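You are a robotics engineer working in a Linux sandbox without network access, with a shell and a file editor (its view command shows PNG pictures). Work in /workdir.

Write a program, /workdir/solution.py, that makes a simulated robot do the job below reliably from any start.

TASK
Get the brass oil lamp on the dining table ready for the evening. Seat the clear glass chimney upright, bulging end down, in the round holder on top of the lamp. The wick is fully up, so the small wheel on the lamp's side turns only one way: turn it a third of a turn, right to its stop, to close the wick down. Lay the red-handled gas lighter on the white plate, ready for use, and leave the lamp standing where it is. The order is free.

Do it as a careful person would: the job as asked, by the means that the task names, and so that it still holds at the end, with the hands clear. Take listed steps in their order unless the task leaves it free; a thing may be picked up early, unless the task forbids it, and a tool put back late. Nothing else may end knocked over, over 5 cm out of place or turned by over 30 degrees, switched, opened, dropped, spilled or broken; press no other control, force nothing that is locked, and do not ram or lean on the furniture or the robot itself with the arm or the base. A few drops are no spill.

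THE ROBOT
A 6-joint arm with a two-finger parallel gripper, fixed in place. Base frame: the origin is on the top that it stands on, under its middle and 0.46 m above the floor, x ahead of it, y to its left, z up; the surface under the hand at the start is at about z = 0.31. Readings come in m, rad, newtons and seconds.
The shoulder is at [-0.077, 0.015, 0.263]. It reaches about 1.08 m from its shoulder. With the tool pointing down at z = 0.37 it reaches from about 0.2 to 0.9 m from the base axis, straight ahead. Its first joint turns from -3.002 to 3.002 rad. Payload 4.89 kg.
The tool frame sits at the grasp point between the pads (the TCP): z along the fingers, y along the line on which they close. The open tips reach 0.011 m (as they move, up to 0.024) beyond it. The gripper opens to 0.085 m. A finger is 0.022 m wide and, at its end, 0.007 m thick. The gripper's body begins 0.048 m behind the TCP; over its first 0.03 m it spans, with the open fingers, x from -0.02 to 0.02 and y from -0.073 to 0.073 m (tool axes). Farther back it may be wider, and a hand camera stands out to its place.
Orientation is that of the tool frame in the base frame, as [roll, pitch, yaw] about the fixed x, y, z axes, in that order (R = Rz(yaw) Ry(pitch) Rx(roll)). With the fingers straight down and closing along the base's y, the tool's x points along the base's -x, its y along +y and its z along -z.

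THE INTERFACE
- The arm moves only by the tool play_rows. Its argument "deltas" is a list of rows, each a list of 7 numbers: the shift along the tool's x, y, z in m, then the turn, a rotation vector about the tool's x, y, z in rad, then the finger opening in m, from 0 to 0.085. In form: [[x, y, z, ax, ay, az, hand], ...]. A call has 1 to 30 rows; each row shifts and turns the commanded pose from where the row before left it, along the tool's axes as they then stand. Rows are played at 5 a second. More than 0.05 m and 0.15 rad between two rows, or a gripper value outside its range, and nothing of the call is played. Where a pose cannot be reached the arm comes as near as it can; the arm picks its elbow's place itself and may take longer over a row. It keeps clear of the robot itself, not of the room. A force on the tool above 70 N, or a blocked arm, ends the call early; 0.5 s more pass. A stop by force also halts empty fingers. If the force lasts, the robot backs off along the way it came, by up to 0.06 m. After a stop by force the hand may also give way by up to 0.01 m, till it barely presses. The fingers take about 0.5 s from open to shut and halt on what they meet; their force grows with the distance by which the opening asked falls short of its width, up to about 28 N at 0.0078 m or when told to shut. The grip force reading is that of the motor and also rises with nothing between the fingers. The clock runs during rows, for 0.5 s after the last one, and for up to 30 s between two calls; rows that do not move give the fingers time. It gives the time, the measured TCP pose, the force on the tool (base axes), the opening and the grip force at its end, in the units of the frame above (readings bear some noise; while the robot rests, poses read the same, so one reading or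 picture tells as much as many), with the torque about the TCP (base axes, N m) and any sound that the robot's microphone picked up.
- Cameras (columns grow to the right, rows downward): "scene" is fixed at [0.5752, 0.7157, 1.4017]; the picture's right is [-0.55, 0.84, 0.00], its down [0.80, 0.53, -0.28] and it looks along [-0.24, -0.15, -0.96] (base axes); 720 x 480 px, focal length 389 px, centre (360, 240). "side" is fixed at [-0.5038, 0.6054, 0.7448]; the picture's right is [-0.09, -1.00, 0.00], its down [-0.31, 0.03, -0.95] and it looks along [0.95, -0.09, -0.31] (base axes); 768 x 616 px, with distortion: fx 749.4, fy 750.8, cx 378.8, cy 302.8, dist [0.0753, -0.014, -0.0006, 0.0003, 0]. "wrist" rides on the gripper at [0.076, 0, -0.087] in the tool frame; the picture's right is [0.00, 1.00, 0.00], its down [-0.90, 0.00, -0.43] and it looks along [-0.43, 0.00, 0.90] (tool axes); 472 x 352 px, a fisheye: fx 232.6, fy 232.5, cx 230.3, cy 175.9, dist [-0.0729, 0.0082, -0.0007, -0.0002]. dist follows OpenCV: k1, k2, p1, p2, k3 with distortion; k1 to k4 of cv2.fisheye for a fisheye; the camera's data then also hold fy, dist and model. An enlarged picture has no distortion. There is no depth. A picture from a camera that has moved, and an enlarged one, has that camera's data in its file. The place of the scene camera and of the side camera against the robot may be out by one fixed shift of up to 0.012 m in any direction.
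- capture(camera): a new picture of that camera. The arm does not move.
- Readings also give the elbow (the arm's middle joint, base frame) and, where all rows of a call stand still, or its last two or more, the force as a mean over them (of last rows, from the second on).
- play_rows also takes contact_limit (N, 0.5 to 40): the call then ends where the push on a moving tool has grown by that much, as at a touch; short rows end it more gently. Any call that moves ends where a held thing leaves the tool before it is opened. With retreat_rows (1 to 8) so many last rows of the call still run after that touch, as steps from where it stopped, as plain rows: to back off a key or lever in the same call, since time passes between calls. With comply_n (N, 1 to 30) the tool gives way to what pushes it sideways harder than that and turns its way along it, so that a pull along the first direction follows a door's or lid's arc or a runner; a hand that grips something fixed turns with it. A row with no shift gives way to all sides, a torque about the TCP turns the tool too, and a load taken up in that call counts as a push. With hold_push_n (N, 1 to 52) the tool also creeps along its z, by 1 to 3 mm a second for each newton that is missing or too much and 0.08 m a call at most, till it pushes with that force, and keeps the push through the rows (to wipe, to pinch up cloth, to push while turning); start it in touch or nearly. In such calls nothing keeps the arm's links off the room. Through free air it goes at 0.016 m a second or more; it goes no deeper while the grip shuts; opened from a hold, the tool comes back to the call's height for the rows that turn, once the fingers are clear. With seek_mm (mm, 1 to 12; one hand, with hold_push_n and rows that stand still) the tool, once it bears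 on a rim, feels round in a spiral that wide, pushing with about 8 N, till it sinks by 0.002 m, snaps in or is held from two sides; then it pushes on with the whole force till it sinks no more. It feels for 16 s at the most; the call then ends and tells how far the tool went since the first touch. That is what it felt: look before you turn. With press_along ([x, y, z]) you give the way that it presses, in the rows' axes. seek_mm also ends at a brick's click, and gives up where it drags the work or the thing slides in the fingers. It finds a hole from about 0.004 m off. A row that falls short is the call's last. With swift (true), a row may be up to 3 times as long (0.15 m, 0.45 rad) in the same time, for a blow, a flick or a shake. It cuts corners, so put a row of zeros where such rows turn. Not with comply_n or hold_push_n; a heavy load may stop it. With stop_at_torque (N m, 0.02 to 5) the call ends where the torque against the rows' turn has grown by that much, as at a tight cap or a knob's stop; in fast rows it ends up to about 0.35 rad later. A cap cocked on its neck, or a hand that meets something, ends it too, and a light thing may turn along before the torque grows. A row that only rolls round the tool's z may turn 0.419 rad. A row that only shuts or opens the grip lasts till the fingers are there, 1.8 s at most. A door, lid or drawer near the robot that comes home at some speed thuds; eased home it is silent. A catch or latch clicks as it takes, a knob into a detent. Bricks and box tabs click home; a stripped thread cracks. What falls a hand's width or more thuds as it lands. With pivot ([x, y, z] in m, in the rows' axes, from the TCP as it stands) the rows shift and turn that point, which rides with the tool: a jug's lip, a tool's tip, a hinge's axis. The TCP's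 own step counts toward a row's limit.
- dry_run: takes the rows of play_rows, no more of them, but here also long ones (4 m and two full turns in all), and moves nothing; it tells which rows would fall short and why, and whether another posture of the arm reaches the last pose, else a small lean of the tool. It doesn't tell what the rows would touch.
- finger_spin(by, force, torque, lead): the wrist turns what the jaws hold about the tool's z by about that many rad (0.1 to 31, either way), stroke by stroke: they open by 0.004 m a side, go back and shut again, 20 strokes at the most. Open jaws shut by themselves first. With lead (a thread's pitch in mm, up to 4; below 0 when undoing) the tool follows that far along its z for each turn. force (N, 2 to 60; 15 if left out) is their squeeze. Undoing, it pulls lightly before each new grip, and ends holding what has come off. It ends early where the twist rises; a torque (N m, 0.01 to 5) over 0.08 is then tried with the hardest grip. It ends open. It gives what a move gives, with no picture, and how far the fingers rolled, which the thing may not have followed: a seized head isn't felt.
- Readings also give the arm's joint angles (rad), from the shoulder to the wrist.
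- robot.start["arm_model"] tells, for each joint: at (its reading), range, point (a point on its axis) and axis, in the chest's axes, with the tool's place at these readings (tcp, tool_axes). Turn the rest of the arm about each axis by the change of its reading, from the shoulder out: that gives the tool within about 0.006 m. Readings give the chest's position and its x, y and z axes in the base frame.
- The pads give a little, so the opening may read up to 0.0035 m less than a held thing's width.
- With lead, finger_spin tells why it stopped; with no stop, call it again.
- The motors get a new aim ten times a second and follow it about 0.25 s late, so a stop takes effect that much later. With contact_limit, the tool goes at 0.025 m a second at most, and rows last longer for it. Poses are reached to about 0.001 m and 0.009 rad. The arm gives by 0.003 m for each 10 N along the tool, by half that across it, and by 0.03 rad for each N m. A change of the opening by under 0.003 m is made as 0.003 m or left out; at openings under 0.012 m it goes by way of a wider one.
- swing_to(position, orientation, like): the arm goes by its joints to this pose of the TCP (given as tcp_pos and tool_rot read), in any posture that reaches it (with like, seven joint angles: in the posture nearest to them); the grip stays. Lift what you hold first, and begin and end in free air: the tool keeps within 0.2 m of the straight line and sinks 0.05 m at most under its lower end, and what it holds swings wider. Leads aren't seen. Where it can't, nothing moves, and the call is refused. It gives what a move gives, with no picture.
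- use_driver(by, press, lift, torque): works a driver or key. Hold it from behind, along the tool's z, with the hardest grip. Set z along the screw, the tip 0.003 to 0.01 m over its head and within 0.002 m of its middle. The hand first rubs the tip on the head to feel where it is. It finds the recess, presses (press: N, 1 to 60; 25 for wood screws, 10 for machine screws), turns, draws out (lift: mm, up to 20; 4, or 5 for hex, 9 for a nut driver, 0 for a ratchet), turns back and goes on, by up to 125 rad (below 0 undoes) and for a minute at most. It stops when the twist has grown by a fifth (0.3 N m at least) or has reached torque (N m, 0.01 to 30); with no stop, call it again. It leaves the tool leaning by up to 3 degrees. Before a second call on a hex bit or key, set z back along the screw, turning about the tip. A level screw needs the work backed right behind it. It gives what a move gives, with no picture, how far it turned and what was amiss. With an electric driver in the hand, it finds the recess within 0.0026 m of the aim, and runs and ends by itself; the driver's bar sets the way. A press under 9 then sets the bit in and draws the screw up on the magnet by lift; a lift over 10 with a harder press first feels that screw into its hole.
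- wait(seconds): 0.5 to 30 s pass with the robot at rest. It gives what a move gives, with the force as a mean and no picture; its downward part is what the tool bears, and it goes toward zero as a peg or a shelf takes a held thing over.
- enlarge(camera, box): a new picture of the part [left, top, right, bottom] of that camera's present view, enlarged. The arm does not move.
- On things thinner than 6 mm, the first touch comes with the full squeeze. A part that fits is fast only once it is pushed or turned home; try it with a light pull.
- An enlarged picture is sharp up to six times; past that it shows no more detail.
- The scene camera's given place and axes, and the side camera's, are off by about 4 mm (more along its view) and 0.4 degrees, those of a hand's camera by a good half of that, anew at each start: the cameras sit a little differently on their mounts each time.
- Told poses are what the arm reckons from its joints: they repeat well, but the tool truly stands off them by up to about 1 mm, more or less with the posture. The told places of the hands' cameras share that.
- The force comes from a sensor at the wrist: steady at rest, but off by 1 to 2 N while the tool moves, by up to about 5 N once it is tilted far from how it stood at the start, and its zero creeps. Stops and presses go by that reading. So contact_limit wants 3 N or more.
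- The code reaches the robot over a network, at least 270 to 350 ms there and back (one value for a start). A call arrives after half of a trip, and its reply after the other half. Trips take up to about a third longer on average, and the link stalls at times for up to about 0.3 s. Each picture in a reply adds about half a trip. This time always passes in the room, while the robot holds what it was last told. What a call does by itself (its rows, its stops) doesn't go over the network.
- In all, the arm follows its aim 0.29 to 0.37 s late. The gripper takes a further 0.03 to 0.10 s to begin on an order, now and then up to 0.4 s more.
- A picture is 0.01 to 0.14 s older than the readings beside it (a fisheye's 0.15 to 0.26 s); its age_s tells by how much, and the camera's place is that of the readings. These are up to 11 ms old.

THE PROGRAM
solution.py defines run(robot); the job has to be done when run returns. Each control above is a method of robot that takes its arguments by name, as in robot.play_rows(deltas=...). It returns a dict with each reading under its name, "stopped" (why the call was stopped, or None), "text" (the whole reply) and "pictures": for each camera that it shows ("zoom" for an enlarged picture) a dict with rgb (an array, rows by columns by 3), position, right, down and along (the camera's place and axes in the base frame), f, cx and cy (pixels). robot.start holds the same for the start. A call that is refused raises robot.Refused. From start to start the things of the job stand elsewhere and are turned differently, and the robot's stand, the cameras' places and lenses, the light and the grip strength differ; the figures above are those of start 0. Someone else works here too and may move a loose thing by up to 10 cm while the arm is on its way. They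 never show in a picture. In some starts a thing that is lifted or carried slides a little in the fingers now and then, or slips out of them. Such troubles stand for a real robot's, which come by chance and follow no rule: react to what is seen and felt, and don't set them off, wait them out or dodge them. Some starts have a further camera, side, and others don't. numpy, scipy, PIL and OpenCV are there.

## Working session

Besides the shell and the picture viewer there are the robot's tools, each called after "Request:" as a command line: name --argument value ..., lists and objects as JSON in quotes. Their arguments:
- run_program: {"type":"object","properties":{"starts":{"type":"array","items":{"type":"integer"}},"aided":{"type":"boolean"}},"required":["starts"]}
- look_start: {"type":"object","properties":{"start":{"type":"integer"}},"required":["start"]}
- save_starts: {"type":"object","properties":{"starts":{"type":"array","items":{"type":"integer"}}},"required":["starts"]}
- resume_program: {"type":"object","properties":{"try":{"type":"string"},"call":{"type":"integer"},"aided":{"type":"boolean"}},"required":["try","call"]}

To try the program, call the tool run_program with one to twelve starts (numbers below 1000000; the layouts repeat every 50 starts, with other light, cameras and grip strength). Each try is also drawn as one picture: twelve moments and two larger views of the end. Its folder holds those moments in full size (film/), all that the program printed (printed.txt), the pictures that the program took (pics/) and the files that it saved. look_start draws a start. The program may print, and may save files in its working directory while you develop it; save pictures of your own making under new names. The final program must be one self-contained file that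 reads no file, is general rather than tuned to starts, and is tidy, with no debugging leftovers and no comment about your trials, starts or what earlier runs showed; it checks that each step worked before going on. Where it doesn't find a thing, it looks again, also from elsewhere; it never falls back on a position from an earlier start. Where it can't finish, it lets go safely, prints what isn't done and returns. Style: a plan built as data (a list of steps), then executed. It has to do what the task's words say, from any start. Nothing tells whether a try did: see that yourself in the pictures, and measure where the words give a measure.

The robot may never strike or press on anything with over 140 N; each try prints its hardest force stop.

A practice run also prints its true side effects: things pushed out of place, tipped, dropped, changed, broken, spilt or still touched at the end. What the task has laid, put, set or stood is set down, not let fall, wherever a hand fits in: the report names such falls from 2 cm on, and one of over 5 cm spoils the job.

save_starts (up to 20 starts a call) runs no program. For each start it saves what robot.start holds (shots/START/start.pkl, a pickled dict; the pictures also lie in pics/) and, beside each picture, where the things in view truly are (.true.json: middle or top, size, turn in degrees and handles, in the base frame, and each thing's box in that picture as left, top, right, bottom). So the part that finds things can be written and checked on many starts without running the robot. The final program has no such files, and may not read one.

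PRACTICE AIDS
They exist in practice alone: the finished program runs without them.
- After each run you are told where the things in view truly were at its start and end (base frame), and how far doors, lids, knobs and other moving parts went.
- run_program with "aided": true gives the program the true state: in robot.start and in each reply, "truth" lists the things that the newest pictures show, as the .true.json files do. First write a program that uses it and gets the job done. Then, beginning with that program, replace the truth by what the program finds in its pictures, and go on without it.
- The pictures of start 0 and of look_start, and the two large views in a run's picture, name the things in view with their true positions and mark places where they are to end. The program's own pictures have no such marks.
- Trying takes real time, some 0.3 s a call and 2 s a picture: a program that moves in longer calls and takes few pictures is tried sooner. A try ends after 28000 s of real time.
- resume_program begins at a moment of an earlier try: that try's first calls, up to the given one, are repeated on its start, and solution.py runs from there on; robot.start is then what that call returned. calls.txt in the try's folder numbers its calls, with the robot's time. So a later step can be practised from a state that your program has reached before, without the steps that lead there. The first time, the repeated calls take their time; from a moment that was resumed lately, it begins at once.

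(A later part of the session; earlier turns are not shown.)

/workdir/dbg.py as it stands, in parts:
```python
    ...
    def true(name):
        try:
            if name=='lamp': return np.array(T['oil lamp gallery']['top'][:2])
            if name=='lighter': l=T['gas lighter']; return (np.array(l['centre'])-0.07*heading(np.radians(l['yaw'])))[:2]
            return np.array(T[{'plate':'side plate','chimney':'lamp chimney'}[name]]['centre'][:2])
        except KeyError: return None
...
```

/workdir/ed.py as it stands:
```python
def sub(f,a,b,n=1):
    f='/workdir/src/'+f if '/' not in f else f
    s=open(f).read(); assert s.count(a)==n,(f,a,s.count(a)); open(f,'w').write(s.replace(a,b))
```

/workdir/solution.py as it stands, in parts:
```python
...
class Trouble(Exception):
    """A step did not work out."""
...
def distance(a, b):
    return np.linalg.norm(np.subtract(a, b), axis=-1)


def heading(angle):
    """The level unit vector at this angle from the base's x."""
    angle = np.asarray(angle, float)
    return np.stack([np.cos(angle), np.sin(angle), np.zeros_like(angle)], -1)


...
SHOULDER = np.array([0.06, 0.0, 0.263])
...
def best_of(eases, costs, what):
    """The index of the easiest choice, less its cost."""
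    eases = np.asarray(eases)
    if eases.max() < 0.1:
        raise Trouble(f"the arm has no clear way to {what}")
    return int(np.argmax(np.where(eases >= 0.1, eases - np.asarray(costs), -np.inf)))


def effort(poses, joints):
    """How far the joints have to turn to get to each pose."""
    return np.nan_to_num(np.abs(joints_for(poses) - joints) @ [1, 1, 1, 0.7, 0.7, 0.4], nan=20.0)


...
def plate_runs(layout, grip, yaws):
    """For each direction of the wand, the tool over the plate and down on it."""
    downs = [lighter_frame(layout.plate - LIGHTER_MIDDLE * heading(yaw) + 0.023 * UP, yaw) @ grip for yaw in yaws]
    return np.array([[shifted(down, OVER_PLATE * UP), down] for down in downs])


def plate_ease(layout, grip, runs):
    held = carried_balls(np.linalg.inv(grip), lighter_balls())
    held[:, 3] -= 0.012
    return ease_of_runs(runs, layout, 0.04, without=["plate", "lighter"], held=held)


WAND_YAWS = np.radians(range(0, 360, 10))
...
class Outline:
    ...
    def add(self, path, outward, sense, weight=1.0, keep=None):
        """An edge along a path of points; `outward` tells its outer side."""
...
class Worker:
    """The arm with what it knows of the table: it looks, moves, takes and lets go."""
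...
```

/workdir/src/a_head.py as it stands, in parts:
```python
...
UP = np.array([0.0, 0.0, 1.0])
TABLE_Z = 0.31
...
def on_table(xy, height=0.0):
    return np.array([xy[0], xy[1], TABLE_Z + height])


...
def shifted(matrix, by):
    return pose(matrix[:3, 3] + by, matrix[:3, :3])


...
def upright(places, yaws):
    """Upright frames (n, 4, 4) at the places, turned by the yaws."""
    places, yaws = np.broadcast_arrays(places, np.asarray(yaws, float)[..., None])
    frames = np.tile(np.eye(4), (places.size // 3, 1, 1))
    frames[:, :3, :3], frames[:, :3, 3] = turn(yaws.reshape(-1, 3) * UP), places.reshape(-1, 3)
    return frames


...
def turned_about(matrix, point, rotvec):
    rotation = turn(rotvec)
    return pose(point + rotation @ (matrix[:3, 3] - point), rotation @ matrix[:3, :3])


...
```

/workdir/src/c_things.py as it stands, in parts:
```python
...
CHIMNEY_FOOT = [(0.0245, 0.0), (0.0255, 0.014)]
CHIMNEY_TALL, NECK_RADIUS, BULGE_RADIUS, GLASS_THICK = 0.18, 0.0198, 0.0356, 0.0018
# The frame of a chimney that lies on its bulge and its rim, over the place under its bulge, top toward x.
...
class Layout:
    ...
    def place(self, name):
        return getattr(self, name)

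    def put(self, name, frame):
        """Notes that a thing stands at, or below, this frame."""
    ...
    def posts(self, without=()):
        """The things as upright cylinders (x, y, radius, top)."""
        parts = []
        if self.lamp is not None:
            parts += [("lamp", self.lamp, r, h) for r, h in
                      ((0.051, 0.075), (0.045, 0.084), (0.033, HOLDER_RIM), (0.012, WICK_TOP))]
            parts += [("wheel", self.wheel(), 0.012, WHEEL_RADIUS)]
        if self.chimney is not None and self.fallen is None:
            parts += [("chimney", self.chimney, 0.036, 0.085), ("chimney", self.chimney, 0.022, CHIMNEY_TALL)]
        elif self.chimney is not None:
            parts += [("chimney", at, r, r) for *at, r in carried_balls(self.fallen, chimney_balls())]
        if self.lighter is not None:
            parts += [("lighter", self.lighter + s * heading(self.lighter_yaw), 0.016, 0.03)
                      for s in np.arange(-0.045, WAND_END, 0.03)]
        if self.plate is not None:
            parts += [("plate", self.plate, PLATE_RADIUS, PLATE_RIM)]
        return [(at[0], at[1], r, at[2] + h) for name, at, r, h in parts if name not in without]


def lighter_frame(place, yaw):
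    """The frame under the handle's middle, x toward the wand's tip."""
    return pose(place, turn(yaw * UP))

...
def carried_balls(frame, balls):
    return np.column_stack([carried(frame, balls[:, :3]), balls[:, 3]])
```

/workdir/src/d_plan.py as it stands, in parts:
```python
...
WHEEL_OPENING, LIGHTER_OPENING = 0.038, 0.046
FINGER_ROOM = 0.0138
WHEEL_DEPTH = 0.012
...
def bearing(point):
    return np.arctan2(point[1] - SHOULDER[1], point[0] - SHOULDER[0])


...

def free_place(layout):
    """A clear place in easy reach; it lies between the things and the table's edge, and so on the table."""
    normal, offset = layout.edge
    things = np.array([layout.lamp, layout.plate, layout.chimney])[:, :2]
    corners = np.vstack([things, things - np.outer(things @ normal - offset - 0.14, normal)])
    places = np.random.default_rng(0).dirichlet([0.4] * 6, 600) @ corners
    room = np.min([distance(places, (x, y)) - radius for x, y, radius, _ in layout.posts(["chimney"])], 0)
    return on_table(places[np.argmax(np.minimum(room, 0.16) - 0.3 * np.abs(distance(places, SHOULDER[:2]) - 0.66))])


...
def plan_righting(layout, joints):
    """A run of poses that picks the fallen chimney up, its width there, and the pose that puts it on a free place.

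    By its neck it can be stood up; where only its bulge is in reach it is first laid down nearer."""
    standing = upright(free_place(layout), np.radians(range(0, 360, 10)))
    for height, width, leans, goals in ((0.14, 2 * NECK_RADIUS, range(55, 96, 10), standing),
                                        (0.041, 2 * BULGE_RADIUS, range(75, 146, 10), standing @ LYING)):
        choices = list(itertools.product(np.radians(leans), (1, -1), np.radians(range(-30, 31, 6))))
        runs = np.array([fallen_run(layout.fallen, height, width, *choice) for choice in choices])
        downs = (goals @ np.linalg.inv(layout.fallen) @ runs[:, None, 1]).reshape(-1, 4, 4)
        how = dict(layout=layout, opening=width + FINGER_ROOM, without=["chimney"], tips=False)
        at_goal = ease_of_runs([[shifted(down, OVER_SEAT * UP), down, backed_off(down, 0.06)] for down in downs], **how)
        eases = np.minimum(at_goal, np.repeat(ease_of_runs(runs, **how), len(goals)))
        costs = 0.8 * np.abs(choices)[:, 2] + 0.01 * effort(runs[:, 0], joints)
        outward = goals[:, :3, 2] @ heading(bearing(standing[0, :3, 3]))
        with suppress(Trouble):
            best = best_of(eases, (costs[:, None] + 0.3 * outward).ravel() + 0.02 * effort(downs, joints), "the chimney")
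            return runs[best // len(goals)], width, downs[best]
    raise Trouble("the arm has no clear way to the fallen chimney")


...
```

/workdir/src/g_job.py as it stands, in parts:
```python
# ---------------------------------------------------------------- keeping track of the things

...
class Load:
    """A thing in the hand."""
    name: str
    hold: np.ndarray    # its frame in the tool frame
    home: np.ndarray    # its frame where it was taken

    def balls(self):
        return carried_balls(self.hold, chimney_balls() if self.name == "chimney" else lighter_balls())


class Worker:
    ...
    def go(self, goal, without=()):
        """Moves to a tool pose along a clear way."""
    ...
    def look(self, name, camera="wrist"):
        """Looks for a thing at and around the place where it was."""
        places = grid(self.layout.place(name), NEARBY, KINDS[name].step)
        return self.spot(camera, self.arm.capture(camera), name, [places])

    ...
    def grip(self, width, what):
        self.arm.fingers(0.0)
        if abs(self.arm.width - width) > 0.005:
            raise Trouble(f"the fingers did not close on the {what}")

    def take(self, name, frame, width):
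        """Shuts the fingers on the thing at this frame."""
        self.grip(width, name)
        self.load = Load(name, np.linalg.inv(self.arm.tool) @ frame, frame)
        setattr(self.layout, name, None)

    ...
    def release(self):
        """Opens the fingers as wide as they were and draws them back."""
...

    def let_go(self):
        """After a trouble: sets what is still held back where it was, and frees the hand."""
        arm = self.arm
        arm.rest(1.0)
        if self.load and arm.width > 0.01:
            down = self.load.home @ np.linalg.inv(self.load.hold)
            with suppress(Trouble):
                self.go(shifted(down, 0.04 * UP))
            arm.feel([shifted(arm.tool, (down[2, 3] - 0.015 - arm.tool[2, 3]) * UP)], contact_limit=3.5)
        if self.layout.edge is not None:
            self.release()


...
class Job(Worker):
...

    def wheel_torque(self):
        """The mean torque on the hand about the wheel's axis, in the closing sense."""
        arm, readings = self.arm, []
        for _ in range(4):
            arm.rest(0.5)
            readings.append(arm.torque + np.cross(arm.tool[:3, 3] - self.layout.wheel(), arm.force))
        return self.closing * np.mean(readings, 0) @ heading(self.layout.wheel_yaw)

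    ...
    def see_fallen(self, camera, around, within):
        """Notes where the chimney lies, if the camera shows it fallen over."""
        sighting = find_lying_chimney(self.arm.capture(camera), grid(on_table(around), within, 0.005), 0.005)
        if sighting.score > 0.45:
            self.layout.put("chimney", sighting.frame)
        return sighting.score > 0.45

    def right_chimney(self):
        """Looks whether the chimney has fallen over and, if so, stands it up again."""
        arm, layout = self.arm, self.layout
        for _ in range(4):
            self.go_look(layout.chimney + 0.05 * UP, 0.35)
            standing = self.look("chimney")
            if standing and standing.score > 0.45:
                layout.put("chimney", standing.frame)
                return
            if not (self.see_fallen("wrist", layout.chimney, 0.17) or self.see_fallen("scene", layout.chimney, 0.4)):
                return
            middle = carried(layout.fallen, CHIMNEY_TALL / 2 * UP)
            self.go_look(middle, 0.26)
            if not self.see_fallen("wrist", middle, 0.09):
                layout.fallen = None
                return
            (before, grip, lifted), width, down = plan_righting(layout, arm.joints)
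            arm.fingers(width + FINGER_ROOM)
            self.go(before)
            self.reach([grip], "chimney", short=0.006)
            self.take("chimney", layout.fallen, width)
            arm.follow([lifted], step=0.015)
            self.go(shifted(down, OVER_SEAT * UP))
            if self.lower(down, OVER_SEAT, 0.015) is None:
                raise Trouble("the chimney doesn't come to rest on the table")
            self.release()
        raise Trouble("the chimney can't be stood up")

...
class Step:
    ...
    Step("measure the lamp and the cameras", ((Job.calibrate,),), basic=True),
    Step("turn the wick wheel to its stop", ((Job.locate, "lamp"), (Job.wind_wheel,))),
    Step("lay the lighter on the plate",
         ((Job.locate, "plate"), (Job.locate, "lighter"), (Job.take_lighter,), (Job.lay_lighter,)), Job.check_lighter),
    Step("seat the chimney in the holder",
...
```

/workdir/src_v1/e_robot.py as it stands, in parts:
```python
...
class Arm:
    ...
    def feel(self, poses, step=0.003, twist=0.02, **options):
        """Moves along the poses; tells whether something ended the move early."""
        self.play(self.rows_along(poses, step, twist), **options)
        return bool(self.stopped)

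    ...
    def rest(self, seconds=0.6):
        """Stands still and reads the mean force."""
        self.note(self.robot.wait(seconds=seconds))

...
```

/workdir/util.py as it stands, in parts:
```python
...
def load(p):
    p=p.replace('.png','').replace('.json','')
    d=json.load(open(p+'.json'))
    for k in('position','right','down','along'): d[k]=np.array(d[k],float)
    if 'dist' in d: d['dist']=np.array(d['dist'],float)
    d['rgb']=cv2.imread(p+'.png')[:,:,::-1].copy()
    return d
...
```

View /workdir/runs/011_start17/film.png

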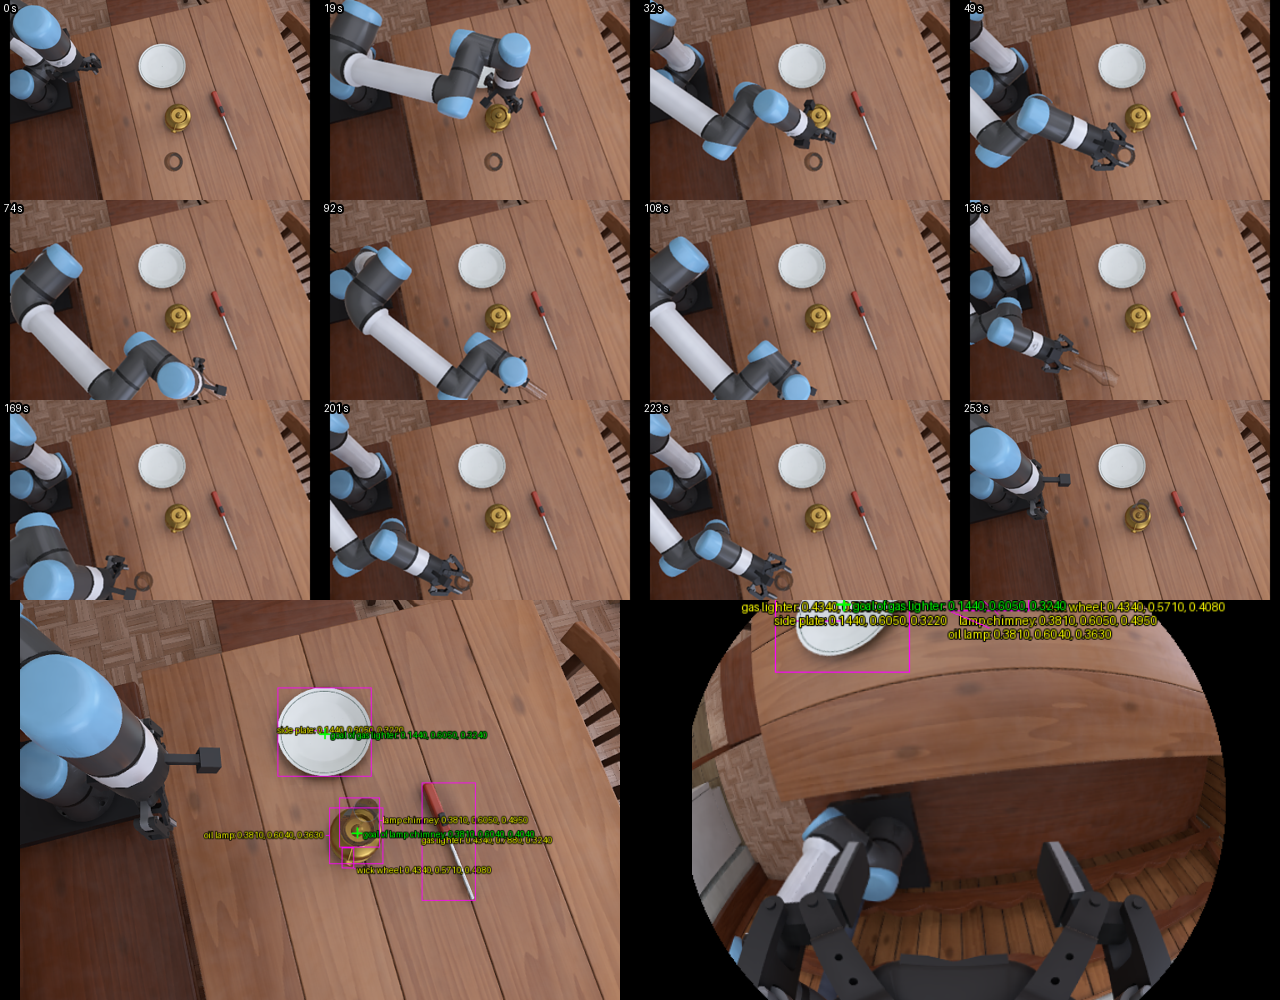

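```bash
cd /workdir && python - <<'EOF'
from ed import sub
G='g_job.py'
sub('c_things.py','0.18, 0.0198, 0.0356, 0.0018','0.18, 0.0198, 0.035, 0.0018')
sub('d_plan.py','FINGER_ROOM = 0.0138','FINGER_ROOM = 0.0149')
sub(G,'abs(self.arm.width - width) > 0.005','abs(self.arm.width - width) > 0.006')
sub(G,'''        if sighting.score > 0.45:
            self.layout.put("chimney", sighting.frame)
        return sighting.score > 0.45
''','''        if sighting.score > 0.4:
            self.layout.put("chimney", sighting.frame)
        return sighting.score > 0.4
''')
sub(G,'''            standing = self.look("chimney")
            if standing and standing.score > 0.45:
                layout.put("chimney", standing.frame)
                return
''','''            if self.see_standing():
                return
''')
sub(G,'''    def wheel_torque(self):''','''    def see_standing(self):
        """Notes where the chimney, the tallest thing in the arm's way, stands now, if a camera shows it clearly."""
        for camera in ("wrist", "scene"):
            sighting = self.look("chimney", camera)
            if sighting and sighting.score > 0.45:
                self.layout.put("chimney", sighting.frame)
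                return True
        return False

    def wheel_torque(self):''')
sub(G,'((Job.locate, "lamp"), (Job.wind_wheel,))','((Job.locate, "lamp"), (Job.see_standing,), (Job.wind_wheel,))')
sub(G,'(Job.locate, "lighter"), (Job.take_lighter,)','(Job.locate, "lighter"), (Job.see_standing,), (Job.take_lighter,)')
EOF
cat > corrupt.py <<'EOF'


# ---- development: make the program believe that things stand elsewhere
def _shift(job, name, size, done=set()):
    if (name, size) in done: return
    done.add((name, size))
    layout = job.layout; true = layout.place(name)
    rng = np.random.default_rng(int(abs(true[0])*1e4)+len(name))
    for a in rng.permutation(np.radians(range(0, 360, 20))):
        p = true + size*heading(a)
        room = min(distance(p[:2], q[:2]) - q[2] for q in layout.posts([name, 'wheel']))
        away = heading(a) @ heading(bearing(true))
        if room > dict(plate=0.11, lamp=0.07).get(name, 0.05) and distance(p[:2], SHOULDER[:2]) < 0.98 and (name in ('plate', 'lighter') or away < 0): break
    print('belief of', name, 'shifted by', (size*heading(a)).round(3))
    setattr(layout, name, p)
def _with(step, **at):
    acts = []
    for a in step.actions:
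        if a[0].__name__ in at: acts.append((_shift, *at[a[0].__name__]))
        acts.append(a)
    return Step(step.aim, tuple(acts), step.check, step.remedy, step.basic)
PLAN = [PLAN[0], _with(PLAN[1], calibrate=('lamp', 0.09)), _with(PLAN[2], see_standing=('chimney', 0.09)),
        _with(PLAN[3], take_lighter=('lighter', 0.08), lay_lighter=('plate', 0.09)),
        _with(PLAN[4], take_chimney=('chimney', 0.095), seat_chimney=('lamp', 0.06))]
EOF
cat src/[a-g]_*.py corrupt.py dbg.py > solution.py; python -c "import ast;ast.parse(open('solution.py').read())"
```

```text
(no output)
```

Request:
run_program --starts '[18,20,22,23]' --aided true

```text
start 18: the program ran to its end; ended at 307 s after 159 calls; force stops 0; side effects: none; picture: runs/012_start18/film.png
truly, at the start (base frame, m): lamp chimney middle [0.611, 0.576, 0.4], turned 138.0 degrees; oil lamp gallery top [0.412, 0.555, 0.404], turned -123.0 degrees; wick wheel middle [0.379, 0.502, 0.408], turned to 120.0 degrees (shut 0.0, open 120.0); gas lighter middle [0.425, 0.82, 0.324], turned 0.0 degrees; side plate middle [0.189, 0.628, 0.322], turned -10.0 degrees; oil lamp middle [0.412, 0.555, 0.363], turned -123.0 degrees
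truly, at the end (base frame, m): lamp chimney middle [0.412, 0.558, 0.495], turned 149.0 degrees; oil lamp gallery top [0.412, 0.556, 0.404], turned -123.0 degrees; wick wheel middle [0.379, 0.503, 0.408], turned to 0.0 degrees (shut 0.0, open 120.0); gas lighter middle [0.206, 0.612, 0.342], turned -40.0 degrees; side plate middle [0.189, 0.628, 0.322], turned -10.0 degrees; lighter trigger middle [0.176, 0.638, 0.363], slid to -0.0 (shut 0.0, open 0.006); oil lamp middle [0.412, 0.556, 0.363], turned -123.0 degrees
truly, parts that move: wick wheel turns from 0 (shut) to 120 (open) degrees: 120 at the start, -0 to 120 on the way, 0 at the end; lighter trigger slides from 0 (shut) to 6 (open) mm: -0 at the start, -0 to -0 on the way, -0 at the end
belief of lamp shifted by [-0.016 -0.089  0.   ]
belief of chimney shifted by [ 0.045 -0.078  0.   ]
belief of lighter shifted by [-0.014  0.079  0.   ]
Trouble in 'lay the lighter on the plate': the lighter isn't seen where it was
belief of plate shifted by [0.016 0.089 0.   ]
belief of chimney shifted by [ 0.048 -0.082  0.   ]
belief of lamp shifted by [-0.03  -0.052  0.   ]
Trouble in 'seat the chimney in the holder': the lamp isn't seen where it was
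The lamp is ready.

start 20: the program ran to its end; ended at 303 s after 162 calls; force stops 0; side effects: none; picture: runs/012_start20/film.png
truly, at the start (base frame, m): lamp chimney middle [0.684, 0.753, 0.4], turned 67.0 degrees; oil lamp gallery top [0.391, 0.529, 0.404], turned -93.0 degrees; wick wheel middle [0.388, 0.467, 0.408], turned to 120.0 degrees (shut 0.0, open 120.0); gas lighter middle [0.282, 0.802, 0.324], turned 180.0 degrees; side plate middle [0.14, 0.487, 0.322], turned -1.0 degrees
truly, at the end (base frame, m): lamp chimney middle [0.392, 0.528, 0.495], turned 75.0 degrees; oil lamp gallery top [0.392, 0.528, 0.404], turned -94.0 degrees; wick wheel middle [0.388, 0.466, 0.408], turned to 0.0 degrees (shut 0.0, open 120.0); gas lighter middle [0.117, 0.493, 0.342], turned 160.0 degrees; side plate middle [0.14, 0.487, 0.322], turned -1.0 degrees; lighter trigger middle [0.154, 0.48, 0.363], slid to -0.0 (shut 0.0, open 0.006); oil lamp middle [0.392, 0.528, 0.363], turned -94.0 degrees
truly, parts that move: wick wheel turns from 0 (shut) to 120 (open) degrees: 120 at the start, -0 to 120 on the way, 0 at the end; lighter trigger slides from 0 (shut) to 6 (open) mm: -0 at the start, -0 to -0 on the way, -0 at the end
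belief of lamp shifted by [-0.016 -0.089  0.   ]
belief of chimney shifted by [ 0.016 -0.089  0.   ]
belief of lighter shifted by [-0.04  -0.069  0.   ]
Trouble in 'lay the lighter on the plate': the lighter isn't seen where it was
belief of plate shifted by [ 0.045 -0.078  0.   ]
belief of chimney shifted by [-0.048 -0.082  0.   ]
belief of lamp shifted by [ 0.03  -0.052  0.   ]
Trouble in 'seat the chimney in the holder': the lamp isn't seen where it was
The lamp is ready.

start 22: the program ran to its end; ended at 311 s after 160 calls; force stops 0; side effects: none; picture: runs/012_start22/film.png
truly, at the start (base frame, m): lamp chimney middle [0.78, 0.681, 0.4], turned 81.0 degrees; oil lamp gallery top [0.427, 0.635, 0.404], turned -163.0 degrees; wick wheel middle [0.368, 0.616, 0.408], turned to 120.0 degrees (shut 0.0, open 120.0); gas lighter middle [0.425, 0.82, 0.324], turned 0.0 degrees; side plate middle [0.128, 0.574, 0.322], turned 103.0 degrees
truly, at the end (base frame, m): lamp chimney middle [0.426, 0.635, 0.495], turned 117.0 degrees; oil lamp gallery top [0.426, 0.634, 0.404], turned -163.0 degrees; wick wheel middle [0.366, 0.616, 0.408], turned to 0.0 degrees (shut 0.0, open 120.0); gas lighter middle [0.146, 0.555, 0.341], turned -50.0 degrees; side plate middle [0.128, 0.574, 0.322], turned 103.0 degrees; lighter trigger middle [0.12, 0.585, 0.363], slid to -0.0 (shut 0.0, open 0.006)
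truly, parts that move: wick wheel turns from 0 (shut) to 120 (open) degrees: 120 at the start, -0 to 120 on the way, 0 at the end; lighter trigger slides from 0 (shut) to 6 (open) mm: -0 at the start, -0 to -0 on the way, -0 at the end
belief of lamp shifted by [ 0.045 -0.078  0.   ]
belief of chimney shifted by [ 0.016 -0.089  0.   ]
belief of lighter shifted by [-0.061 -0.051  0.   ]
Trouble in 'lay the lighter on the plate': the lighter isn't seen where it was
belief of plate shifted by [ 0.016 -0.089  0.   ]
belief of chimney shifted by [-0.048 -0.082  0.   ]
belief of lamp shifted by [ 0.03  -0.052  0.   ]
Trouble in 'seat the chimney in the holder': the lamp isn't seen where it was
The lamp is ready.

start 23: the program ran to its end; ended at 419 s after 200 calls; force stops 0; side effects: none; picture: runs/012_start23/film.png
truly, at the start (base frame, m): lamp chimney middle [0.864, 0.577, 0.4], turned -158.0 degrees; oil lamp gallery top [0.512, 0.574, 0.404], turned -165.0 degrees; wick wheel middle [0.452, 0.558, 0.408], turned to 120.0 degrees (shut 0.0, open 120.0); gas lighter middle [0.425, 0.82, 0.324], turned 0.0 degrees; side plate middle [0.222, 0.436, 0.322], turned 166.0 degrees
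truly, at the end (base frame, m): lamp chimney middle [0.512, 0.574, 0.495], turned 4.0 degrees; oil lamp gallery top [0.513, 0.575, 0.404], turned -166.0 degrees; wick wheel middle [0.452, 0.56, 0.408], turned to 0.2 degrees (shut 0.0, open 120.0); gas lighter middle [0.242, 0.422, 0.342], turned -31.0 degrees; side plate middle [0.222, 0.436, 0.322], turned 166.0 degrees; lighter trigger middle [0.208, 0.442, 0.363], slid to -0.0 (shut 0.0, open 0.006); oil lamp middle [0.513, 0.575, 0.363], turned -166.0 degrees
truly, parts that move: wick wheel turns from 0 (shut) to 120 (open) degrees: 120 at the start, -0 to 120 on the way, 0.2 at the end; lighter trigger slides from 0 (shut) to 6 (open) mm: -0 at the start, -0 to -0 on the way, -0 at the end
belief of lamp shifted by [-0.069 -0.058  0.   ]
belief of chimney shifted by [-0.085 -0.031  0.   ]
belief of lighter shifted by [-0.014 -0.079  0.   ]
Trouble in 'lay the lighter on the plate': the lighter isn't seen where it was
Trouble in 'lay the lighter on the plate': the arm was stopped: stopped in row 5: the held thing left the tool; the commanded pose is now the measured one
belief of plate shifted by [ 0.069 -0.058  0.   ]
belief of chimney shifted by [-0.073  0.061  0.   ]
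belief of lamp shifted by [-0.056 -0.021  0.   ]
Trouble in 'seat the chimney in the holder': the lamp isn't seen where it was
The lamp is ready.
```

```bash
cd /workdir && grep -v "stopped stopped" runs/012_start23/log.txt | cut -c1-150 | sed -n '1,200p' | grep -v torque; for s in 18 20 22; do echo == $s; grep -E "chimney (0|N)|touch|still|TRUTH gas" runs/012_start$s/log.txt | cut -c1-150; done
```

```text
   0.0 #0 == find the things on the table 1
   0.0 #2 spot scene lamp 0.51 [498.3 572.2 321.4] err [-13.7  -1.8]
   0.0 #2 spot scene plate 0.51 [200.8 430.8 310. ] err [-21.2  -5.2]
   0.0 #2 spot scene lighter 0.48 [334.5 819.5 310. ] err [-20.5  -0.5]
   0.0 #3 spot scene chimney 0.43 [850.  574.4 310. ] err [-14.   -2.6]
   0.0 #3 == measure the lamp and the cameras 2
   0.0 #3 PRINT belief of lamp shifted by [-0.069 -0.058  0.   ]
  10.5 #6 spot wrist lamp 0.46 [514.  573.6 311.2] err [ 2.  -0.4]
  14.6 #9 spot wrist lamp 0.62 [513.2 572.1 311.9] err [ 1.2 -1.9]
  26.6 #13 spot wrist lamp 0.59 [508.  573.7 311.8] err [-4.  -0.3]
  26.6 #13 cal [ 0.5 -2.8  2.4] [ 13.    2.4 -11.4]
  26.6 #13 == turn the wick wheel to its stop 4
  31.6 #16 spot wrist lamp 0.61 [511.2 574.5 309.3] err [-0.8  0.5]
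  31.6 #16 PRINT belief of chimney shifted by [-0.085 -0.031  0.   ]
  31.6 #17 spot wrist chimney NONE
  31.6 #19 spot scene chimney 0.56 [861.9 577.  310. ] err [-2.1 -0. ]
  31.6 #19 plan_wheel [80.  57.3  0.  46. ]
  46.3 #24 grip wheel 0.0217
  65.5 #36 grip wheel 0.0217
  75.9 #40 grip wheel 0.0217
  86.2 #44 grip wheel 0.0217
 107.4 #56 == lay the lighter on the plate 8
 113.7 #59 spot wrist plate 0.52 [221.3 434.8 310. ] err [-0.7 -1.2]
 119.9 #62 spot wrist lighter 0.47 [356.  822.1 310. ] err [1.  2.1]
 119.9 #66 spot wrist chimney NONE
 119.9 #68 spot scene chimney 0.57 [861.8 577.  310. ] err [-2.2  0. ]
 119.9 #68 PRINT belief of lighter shifted by [-0.014 -0.079  0.   ]
 119.9 #68 plan_lighter [ 0.  57.3  0. ]
 129.3 #71 spot wrist lighter 0.39 [353.8 822.2 310. ] err [-1.2  2.2]
 129.3 #71 PRINT Trouble in 'lay the lighter on the plate': the lighter isn't seen where it was
 134.3 #73 == lay the lighter on the plate 8
 141.9 #77 spot wrist plate 0.51 [220.7 434.6 310. ] err [-1.3 -1.4]
 148.0 #79 spot wrist lighter 0.47 [355.2 821.7 310. ] err [0.2 1.7]
 151.1 #81 spot wrist lighter 0.48 [355.1 822.2 310. ] err [0.1 2.2]
 151.1 #82 spot wrist chimney NONE
 151.1 #84 spot scene chimney 0.56 [861.9 577.  310. ] err [-2.1  0. ]
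 151.1 #84 plan_lighter [40.  57.3  0. ]
 159.1 #87 spot wrist lighter 0.44 [357.2 820.2 310. ] err [2.2 0.2]
 166.4 #89 grip lighter 0.022
 168.7 #90 TRUTH gas lighter [0.425, 0.821, 0.324] 0.0 0 -> [0.42, 0.806, 0.324] -19.0 0 tcp [0.3352, 0.8223, 0.3761] w 0.0
 168.7 #90 PRINT Trouble in 'lay the lighter on the plate': the arm was stopped: stopped in row 5: the held thing left the tool; the commanded pose is
 174.8 #93 == lay the lighter on the plate 8
 180.9 #96 spot wrist plate 0.53 [221.9 435.4 310. ] err [-0.1 -0.6]
 186.1 #99 spot wrist lighter 0.48 [355.2 830.3 310. ] err [1.4 1.5]
 186.1 #100 spot wrist chimney NONE
 186.1 #102 spot scene chimney 0.56 [861.8 577.  310. ] err [-2.2  0. ]
 186.1 #102 plan_lighter [ 0.  57.3 15. ]
 194.1 #105 spot wrist lighter 0.42 [352.2 831.4 310. ] err [-1.7  2.6]
 201.5 #107 TRUTH gas lighter [0.42, 0.806, 0.324] -19.0 0 -> [0.421, 0.808, 0.326] -18.0 15 tcp [0.3471, 0.8283, 0.3403] w 0.022
 201.5 #107 grip lighter 0.022
 203.6 #108 PRINT belief of plate shifted by [ 0.069 -0.058  0.   ]
 208.0 #109 TRUTH gas lighter [0.42, 0.807, 0.365] -18.0 15 -> [0.308, 0.363, 0.436] -40.0 1 tcp [0.2499, 0.4114, 0.4508] w 0.022
 209.3 #111 still plate_outline False 0.04 [-18.2   7.3   0. ]
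 209.3 #112 spot wrist plate 0.40 [222.1 435.1 310. ] err [ 0.1 -0.9]
 212.6 #114 still plate_outline True 0.42 [-0.6  0.8  0. ]
 220.4 #116 touch lighter 2.9 [ 0.4 -0.8  1.5]
 222.3 #117 TRUTH gas lighter [0.243, 0.424, 0.348] -30.0 0 -> [0.244, 0.423, 0.342] -30.0 3 tcp [0.1774, 0.4618, 0.3625] w 0.0458
 229.2 #121 spot wrist plate 0.48 [222.  435.4 310. ] err [ 0.  -0.6]
 229.2 #122 spot wrist lighter 0.45 [183.5 458.1 322. ] err [0.1 0.1]
 229.2 #122 == seat the chimney in the holder 6
 234.3 #125 spot wrist lamp 0.61 [512.  574.5 309.5] err [-1.   0.5]
 234.3 #125 PRINT belief of chimney shifted by [-0.073  0.061  0.   ]
 248.7 #129 spot wrist chimney 0.60 [862.6 577.1 310. ] err [-1.4  0.1]
 253.3 #133 spot wrist chimney 0.48 [863.1 576.7 310. ] err [-0.9 -0.3]
 261.7 #135 grip chimney 0.0381
 264.9 #137 held 0.62 foot [ 0.7  0.5 -0.5] tilt [-0.1  0.2]
 264.9 #137 PRINT belief of lamp shifted by [-0.056 -0.021  0.   ]
 270.2 #138 TRUTH lamp chimney [0.83, 0.554, 0.55] -158.0 0 -> [0.456, 0.554, 0.544] -118.0 3 tcp [0.4555, 0.5509, 0.6077] w 0.0374
 271.4 #140 held 0.67 foot [ 4.2  0.5 -4.4] tilt [ 0.1 -3.2]
 274.9 #141 TRUTH lamp chimney [0.456, 0.553, 0.545] -119.0 3 -> [0.457, 0.554, 0.548] -123.0 0 tcp [0.4564, 0.5534, 0.6125] w 0.0374
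 274.9 #142 held 0.69 foot [ 0.3  0.6 -0.3] tilt [0.1 0.1]
 274.9 #143 still lamp_round False 0.05 [-0.5 13.   0. ]
 274.9 #143 PRINT Trouble in 'seat the chimney in the holder': the lamp isn't seen where it was
 285.7 #146 TRUTH lamp chimney [0.457, 0.554, 0.5] -123.0 0 -> [0.445, 0.545, 0.494] -128.0 13 tcp [0.4564, 0.5537, 0.5645] w 0.0851
 288.1 #147 TRUTH lamp chimney [0.445, 0.545, 0.494] -128.0 13 -> [0.431, 0.42, 0.338] 129.0 96 tcp [0.4474, 0.504, 0.5968] w 0.0851
 288.1 #147 == seat the chimney in the holder 7
 291.0 #150 spot wrist chimney NONE
 291.0 #154 spot scene chimney NONE
 291.0 #155 lying 0.56 err [-1.1  1.4]
 310.6 #158 lying 0.53 err [-0.5 -0.4]
 310.6 #158 plan_righting width 0.0396 fingers [  0.2   0.1 -10. ] down [510.8 376.1 449.3]
 325.3 #162 grip chimney 0.0381
 327.4 #163 TRUTH lamp chimney [0.431, 0.42, 0.338] 129.0 96 -> [0.42, 0.404, 0.371] 122.0 93 tcp [0.3726, 0.383, 0.3755] w 0.0381
 333.1 #164 TRUTH lamp chimney [0.42, 0.404, 0.371] 122.0 93 -> [0.504, 0.382, 0.454] -17.0 3 tcp [0.5109, 0.376, 0.505] w 0.0381
 340.0 #165 touch chimney 2.4 [-2.3 -0.6 -1.3]
 341.8 #166 TRUTH lamp chimney [0.504, 0.382, 0.401] -17.0 3 -> [0.5, 0.385, 0.4] -17.0 0 tcp [0.5116, 0.3762, 0.4515] w 0.0553
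 356.2 #172 spot wrist chimney 0.55 [499.  384.7 310. ] err [-1.  -0.3]
 360.0 #175 spot wrist lamp 0.58 [511.7 574.9 309.9] err [-1.3 -0.1]
 364.0 #178 spot wrist lamp 0.61 [511.8 575.  309.9] err [-1.2 -0. ]
 378.2 #182 spot wrist chimney 0.64 [499.5 385.1 310. ] err [-0.5  0.1]
 386.6 #184 grip chimney 0.0399
 389.6 #186 held 0.73 foot [ 1.2 -0.6  0.1] tilt [-0.4  0.1]
 393.8 #188 held 0.67 foot [-0.6  0.4 -0.2] tilt [ 0.1 -0. ]
 393.8 #189 still lamp_round True 0.40 [0.5 0.6 0. ]
 402.8 #191 touch chimney 1.2 [-0.6  0.5  0. ]
 409.6 #195 seated 0.69 [-0.  -0.9  1.5] [-0.3 -0.2]
 409.6 #195 == seat the chimney in the holder 1
 409.6 #196 seated 0.68 [ 0.  -0.9  1.6] [-0.3 -0.2]
 409.6 #196 == lay the lighter on the plate 1
 414.5 #198 spot wrist plate 0.49 [220.3 436.3 310. ] err [-1.7  0.3]
 414.5 #199 spot wrist lighter 0.44 [181.3 458.2 322. ] err [-0.7  0.2]
 414.5 #199 == take the hand clear 1
 418.4 #200 PRINT The lamp is ready.
== 18
   0.0 #3 spot scene chimney 0.62 [614.5 581.3 310. ] err [3.5 5.3]
  24.2 #17 spot wrist chimney 0.54 [607.6 574.9 310. ] err [-3.4 -1.1]
 113.1 #63 spot wrist chimney NONE
 113.1 #65 spot scene chimney 0.61 [611.5 575.7 310. ] err [ 0.5 -0.3]
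 143.7 #81 spot wrist chimney NONE
 143.7 #83 spot scene chimney 0.61 [611.5 575.7 310. ] err [ 0.5 -0.3]
 170.3 #93 still plate_outline False 0.02 [11.9 -8.6  0. ]
 173.9 #96 still plate_outline True 0.46 [0.2 0.2 0. ]
 181.9 #98 touch lighter 2.0 [0.  1.3 2.1]
 183.7 #99 TRUTH gas lighter [0.206, 0.613, 0.348] -40.0 0 -> [0.206, 0.612, 0.342] -40.0 3 tcp [0.1406, 0.6682, 0.3625] w 0.046
 204.7 #111 spot wrist chimney 0.57 [611.6 574.7 310. ] err [ 0.6 -1.3]
 208.3 #114 spot wrist chimney 0.65 [611.7 574.9 310. ] err [ 0.7 -1.1]
 216.8 #116 grip chimney 0.0405
 225.4 #122 still lamp_round False 0.03 [12.6 -3.9  0. ]
 244.9 #130 spot wrist chimney 0.68 [611.4 574.8 310. ] err [ 0.4 -0.2]
 262.9 #139 spot wrist chimney 0.65 [611.2 574.1 310. ] err [ 0.2 -0.9]
 271.5 #141 grip chimney 0.0405
 281.2 #148 still lamp_round True 0.35 [ 0.1 -0.1  0. ]
 290.5 #150 touch chimney 1.9 [1.7 1.5 2.6]
== 20
   0.0 #3 spot scene chimney 0.60 [683.5 744.  310. ] err [-0.5 -9. ]
  30.7 #21 spot wrist chimney NONE
  30.7 #23 spot scene chimney 0.61 [682.  751.7 310. ] err [-2.  -1.3]
 118.8 #68 spot wrist chimney 0.35 [673.2 753.2 310. ] err [-10.8   0.2]
 118.8 #70 spot scene chimney 0.61 [682.  751.7 310. ] err [-2.  -1.3]
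 150.3 #85 spot wrist chimney 0.36 [668.9 754.2 310. ] err [-15.1   1.2]
 150.3 #87 spot scene chimney 0.61 [682.  751.7 310. ] err [-2.  -1.3]
 174.2 #95 still plate_outline False 0.02 [-5.4  6.   0. ]
 177.9 #99 still plate_outline True 0.28 [0.5 0.1 0. ]
 185.7 #101 touch lighter 1.5 [-1.2 -0.2 -0.6]
 187.5 #102 TRUTH gas lighter [0.118, 0.493, 0.348] 160.0 0 -> [0.117, 0.493, 0.342] 160.0 3 tcp [0.1793, 0.4704, 0.3621] w 0.0459
 204.3 #113 spot wrist chimney 0.44 [683.2 751.1 310. ] err [-0.8 -1.9]
 207.8 #116 spot wrist chimney 0.57 [684.1 751.9 310. ] err [ 0.1 -1.1]
 216.3 #118 grip chimney 0.0403
 225.3 #124 still lamp_round False 0.03 [4.5 3.  0. ]
 245.6 #133 spot wrist chimney 0.56 [683.7 752.  310. ] err [-1.3 -1. ]
 258.9 #142 spot wrist chimney 0.56 [684.9 752.4 310. ] err [-0.1 -0.6]
 267.8 #144 grip chimney 0.0403
 277.1 #150 still lamp_round True 0.30 [0.5 0.2 0. ]
 287.2 #153 touch chimney 1.2 [ 2.1 -1.8  1.3]
== 22
   0.0 #3 spot scene chimney 0.59 [795.8 680.5 310. ] err [15.8 -0.5]
  29.1 #17 spot wrist chimney NONE
  29.1 #19 spot scene chimney 0.61 [779.7 682.4 310. ] err [-0.3  1.4]
 114.6 #64 spot wrist chimney NONE
 114.6 #66 spot scene chimney 0.61 [779.7 682.4 310. ] err [-0.3  1.4]
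 145.9 #81 spot wrist chimney 0.49 [764.  685.3 310. ] err [-16.    4.3]
 168.2 #89 still plate_outline False 0.03 [-2.9 15.9  0. ]
 172.9 #93 still plate_outline True 0.35 [-1.6  0.7  0. ]
 180.8 #95 touch lighter 1.7 [-0.5  0.1  0.1]
 182.6 #96 TRUTH gas lighter [0.145, 0.555, 0.348] -50.0 0 -> [0.146, 0.555, 0.341] -50.0 3 tcp [0.0896, 0.6222, 0.3614] w 0.046
 208.8 #109 spot wrist chimney 0.47 [779.3 680.  310. ] err [-0.7 -1. ]
 212.3 #112 spot wrist chimney 0.55 [779.7 680.2 310. ] err [-0.3 -0.8]
 221.9 #115 grip chimney 0.0388
 230.9 #121 still lamp_round False 0.03 [-12.8  10.5   0. ]
 250.1 #129 spot wrist chimney 0.57 [780.4 679.8 310. ] err [-0.6 -0.2]
 266.3 #140 spot wrist chimney 0.55 [781.  679.6 310. ] err [ 0.  -0.4]
 276.3 #143 grip chimney 0.0388
 285.9 #149 still lamp_round True 0.29 [-0.6  0.1  0. ]
 295.1 #151 touch chimney 1.5 [0.4 1.3 0.8]
```

```bash
cd /workdir && python - <<'EOF'
from ed import sub
G='g_job.py'; D='d_plan.py'; C='c_things.py'
sub(D,'''def free_place(layout):
    """A clear place in easy reach; it lies between the things and the table's edge, and so on the table."""
    normal, offset = layout.edge
    things = np.array([layout.lamp, layout.plate, layout.chimney])[:, :2]
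    corners = np.vstack([things, things - np.outer(things @ normal - offset - 0.14, normal)])
    places = np.random.default_rng(0).dirichlet([0.4] * 6, 600) @ corners
    room = np.min([distance(places, (x, y)) - radius for x, y, radius, _ in layout.posts(["chimney"])], 0)
    return on_table(places[np.argmax(np.minimum(room, 0.16) - 0.3 * np.abs(distance(places, SHOULDER[:2]) - 0.66))])
''','''def free_places(layout, without=()):
    """Clear places in easy reach, the best first; they lie between the things and the table's edge, so on the table."""
    normal, offset = layout.edge
    things = np.array([at[:2] for at in (layout.lamp, layout.plate, layout.lighter, layout.chimney) if at is not None])
    corners = np.vstack([things, things - np.outer(things @ normal - offset - 0.14, normal)])
    places = np.random.default_rng(0).dirichlet([0.3] * len(corners), 600) @ corners
    merit = np.minimum(layout.room(places, without), 0.16) - 0.3 * np.abs(distance(places, SHOULDER[:2]) - 0.66)
    return [on_table(place) for place in places[np.argsort(-merit)[:75:15]]]
''')
sub(D,'upright(free_place(layout), ','upright(free_places(layout, ["chimney"])[0], ')
sub(C,'''        return [(at[0], at[1], r, at[2] + h) for name, at, r, h in parts if name not in without]
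''','''        return [(at[0], at[1], r, at[2] + h) for name, at, r, h in parts if name not in without]

    def room(self, points, without=()):
        """How far each point is from the nearest thing, seen from above."""
        return np.min([distance(points[:, :2], (x, y)) - radius for x, y, radius, _ in self.posts(without)], 0)
''')
sub(G,'''    home: np.ndarray    # its frame where it was taken
''','')
sub(G,'np.linalg.inv(self.arm.tool) @ frame, frame)','np.linalg.inv(self.arm.tool) @ frame)')
s=open('src/'+G).read(); a=s.index('    def let_go(self):'); b=s.index('# ------',a)
s=s[:a]+'''    def set_down(self):
        """Lowers what is held onto the table: straight down if that is clear, else at a free place."""
        arm = self.arm
        balls = carried_balls(arm.tool, self.load.balls())
        if (self.layout.room(balls) - balls[:, 3]).min() < 0.015:
            here = balls[:, :3].mean(0)
            for place in free_places(self.layout):
                swung = turned_about(arm.tool, here, (bearing(place) - bearing(here)) * UP)
                with suppress(Trouble):
                    self.go(shifted(swung, (place - here) * [1, 1, 0]))
                    break
        fall = (balls[:, 2] - balls[:, 3]).min() - TABLE_Z + 0.03
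        arm.feel([shifted(arm.tool, -fall * UP)], contact_limit=3.5)

    def let_go(self):
        """After a trouble: sets down what is still held, and frees the hand."""
        self.arm.rest(1.0)
        if self.load and self.arm.width > 0.01:
            self.set_down()
        if self.layout.edge is not None:
            self.release()


'''+s[b:]
open('src/'+G,'w').write(s)
sub(G,'''        for camera in ("wrist", "scene"):
            sighting = self.look("chimney", camera)''','''        for camera in ("scene", "wrist"):
            sighting = self.look("chimney", camera)''')
EOF
sed -n 1,140p src/g_job.py | tail -75
```

```text
        found = [s for places in patches for s in rough_sightings(camera, view, name, layout.grounded(name, places))]
        for sighting in ranked(found)[:3]:
            if kind.closer and sighting.score > 0.6 * kind.sure:
                close = self.arm.enlarge(camera, ball_points(sighting.place + kind.middle * UP, 0.09))
                sighting = kind.closer(close, layout.grounded(name, grid(sighting.place, 0.018, 0.002)), 0.002)
            if sighting.score >= kind.sure:
                return sighting
        return None

    def look(self, name, camera="wrist"):
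        """Looks for a thing at and around the place where it was."""
        places = grid(self.layout.place(name), NEARBY, KINDS[name].step)
        return self.spot(camera, self.arm.capture(camera), name, [places])

    def look_all_over(self, name, view):
        return self.spot("scene", view, name, [table_places(self.layout.edge, KINDS[name].step)])

    def search(self, name):
        """Looks for a thing all over the table, with the arm in one place after another."""
        normal = self.layout.edge[0]
        sighting = self.look_all_over(name, self.arm.capture("scene"))
        for swing in (0.55, -0.55, 0.0):
            if sighting:
                break
            below = on_table(SHOULDER + 0.68 * heading(np.arctan2(normal[1], normal[0]) + swing))
            self.go_look(below, 0.42)
            patches = [grid(centre, 0.11, KINDS[name].step) for centre in grid(below, 0.35, 0.15)]
            sighting = (self.look_all_over(name, self.arm.capture("scene"))
                        or self.spot("wrist", self.arm.capture("wrist"), name, patches))
        if not sighting:
            raise Trouble(f"the {name} is nowhere to be seen")
        self.layout.put(name, sighting.frame)
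        return sighting

    def locate(self, name, unlike=()):
        """Measures with the hand camera, from above, where a thing is now."""
        kind = KINDS[name]
        for _ in range(3):
            expected = self.layout.place(name)
            self.go_look(expected + kind.middle * UP, kind.away, unlike=unlike)
            sighting = self.look(name)
            if not sighting:
                unlike = [*unlike, self.arm.tool]
                self.search(name)
                continue
            self.layout.put(name, sighting.frame)
            if distance(sighting.place, expected) < 0.04:
                return sighting
        raise Trouble(f"the {name} can't be made out from above")

    def confirm(self, name, seen_there):
        """Gives up the attempt if a thing isn't seen at its place, unless a look from above cleared that doubt."""
        place, doubted = self.layout.place(name), self.doubted.get(name)
        if not seen_there and (doubted is None or distance(doubted, place) > 0.005):
            self.doubted[name] = place
            raise Trouble(f"the {name} isn't seen where it was")

    def reach(self, poses, what, short=0.0):
        """Brings the open fingers round a thing, stopping at a touch; they may stop `short` of the last pose."""
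        arm = self.arm
        if arm.feel(poses, step=0.005, contact_limit=5):
            if distance(arm.tool[:3, 3], poses[-1][:3, 3]) > short:
                raise Trouble(f"the fingers met something on the way to the {what}")
            arm.follow([backed_off(arm.tool, 0.002)])
        else:
            arm.follow(poses[-1:])

    def grip(self, width, what):
        self.arm.fingers(0.0)
        if abs(self.arm.width - width) > 0.006:
            raise Trouble(f"the fingers did not close on the {what}")

    def take(self, name, frame, width):
        """Shuts the fingers on the thing at this frame."""
        self.grip(width, name)
```

```bash
cd /workdir && python - <<'EOF'
s=open('corrupt.py').read()
s=s[:s.index('PLAN = [PLAN[0]')]+'''def _abort(job, done=[]):
    if done: return
    done.append(1)
    grip = np.linalg.inv(job.load.hold); runs = plate_runs(job.layout, grip, WAND_YAWS)
    job.go(runs[best_of(plate_ease(job.layout, grip, runs), 0.1 * effort(runs[:, 0], job.arm.joints), "the plate")][0])
    raise Trouble('aborted on purpose')
_all_over = Worker.look_all_over
Worker.look_all_over = lambda self, name, view: None if name in ('lighter', 'chimney') else _all_over(self, name, view)
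_s = PLAN[3]
PLAN = [PLAN[0], PLAN[1], Step(_s.aim, _s.actions[:-1] + ((_abort,),) + _s.actions[-1:], _s.check), _with(PLAN[4], seat_chimney=('lamp', 0.06))]
'''
open('corrupt2.py','w').write(s)
EOF
cat src/[a-g]_*.py corrupt2.py dbg.py > solution.py; python -c "import ast;ast.parse(open('solution.py').read())"
```

```text
(no output)
```

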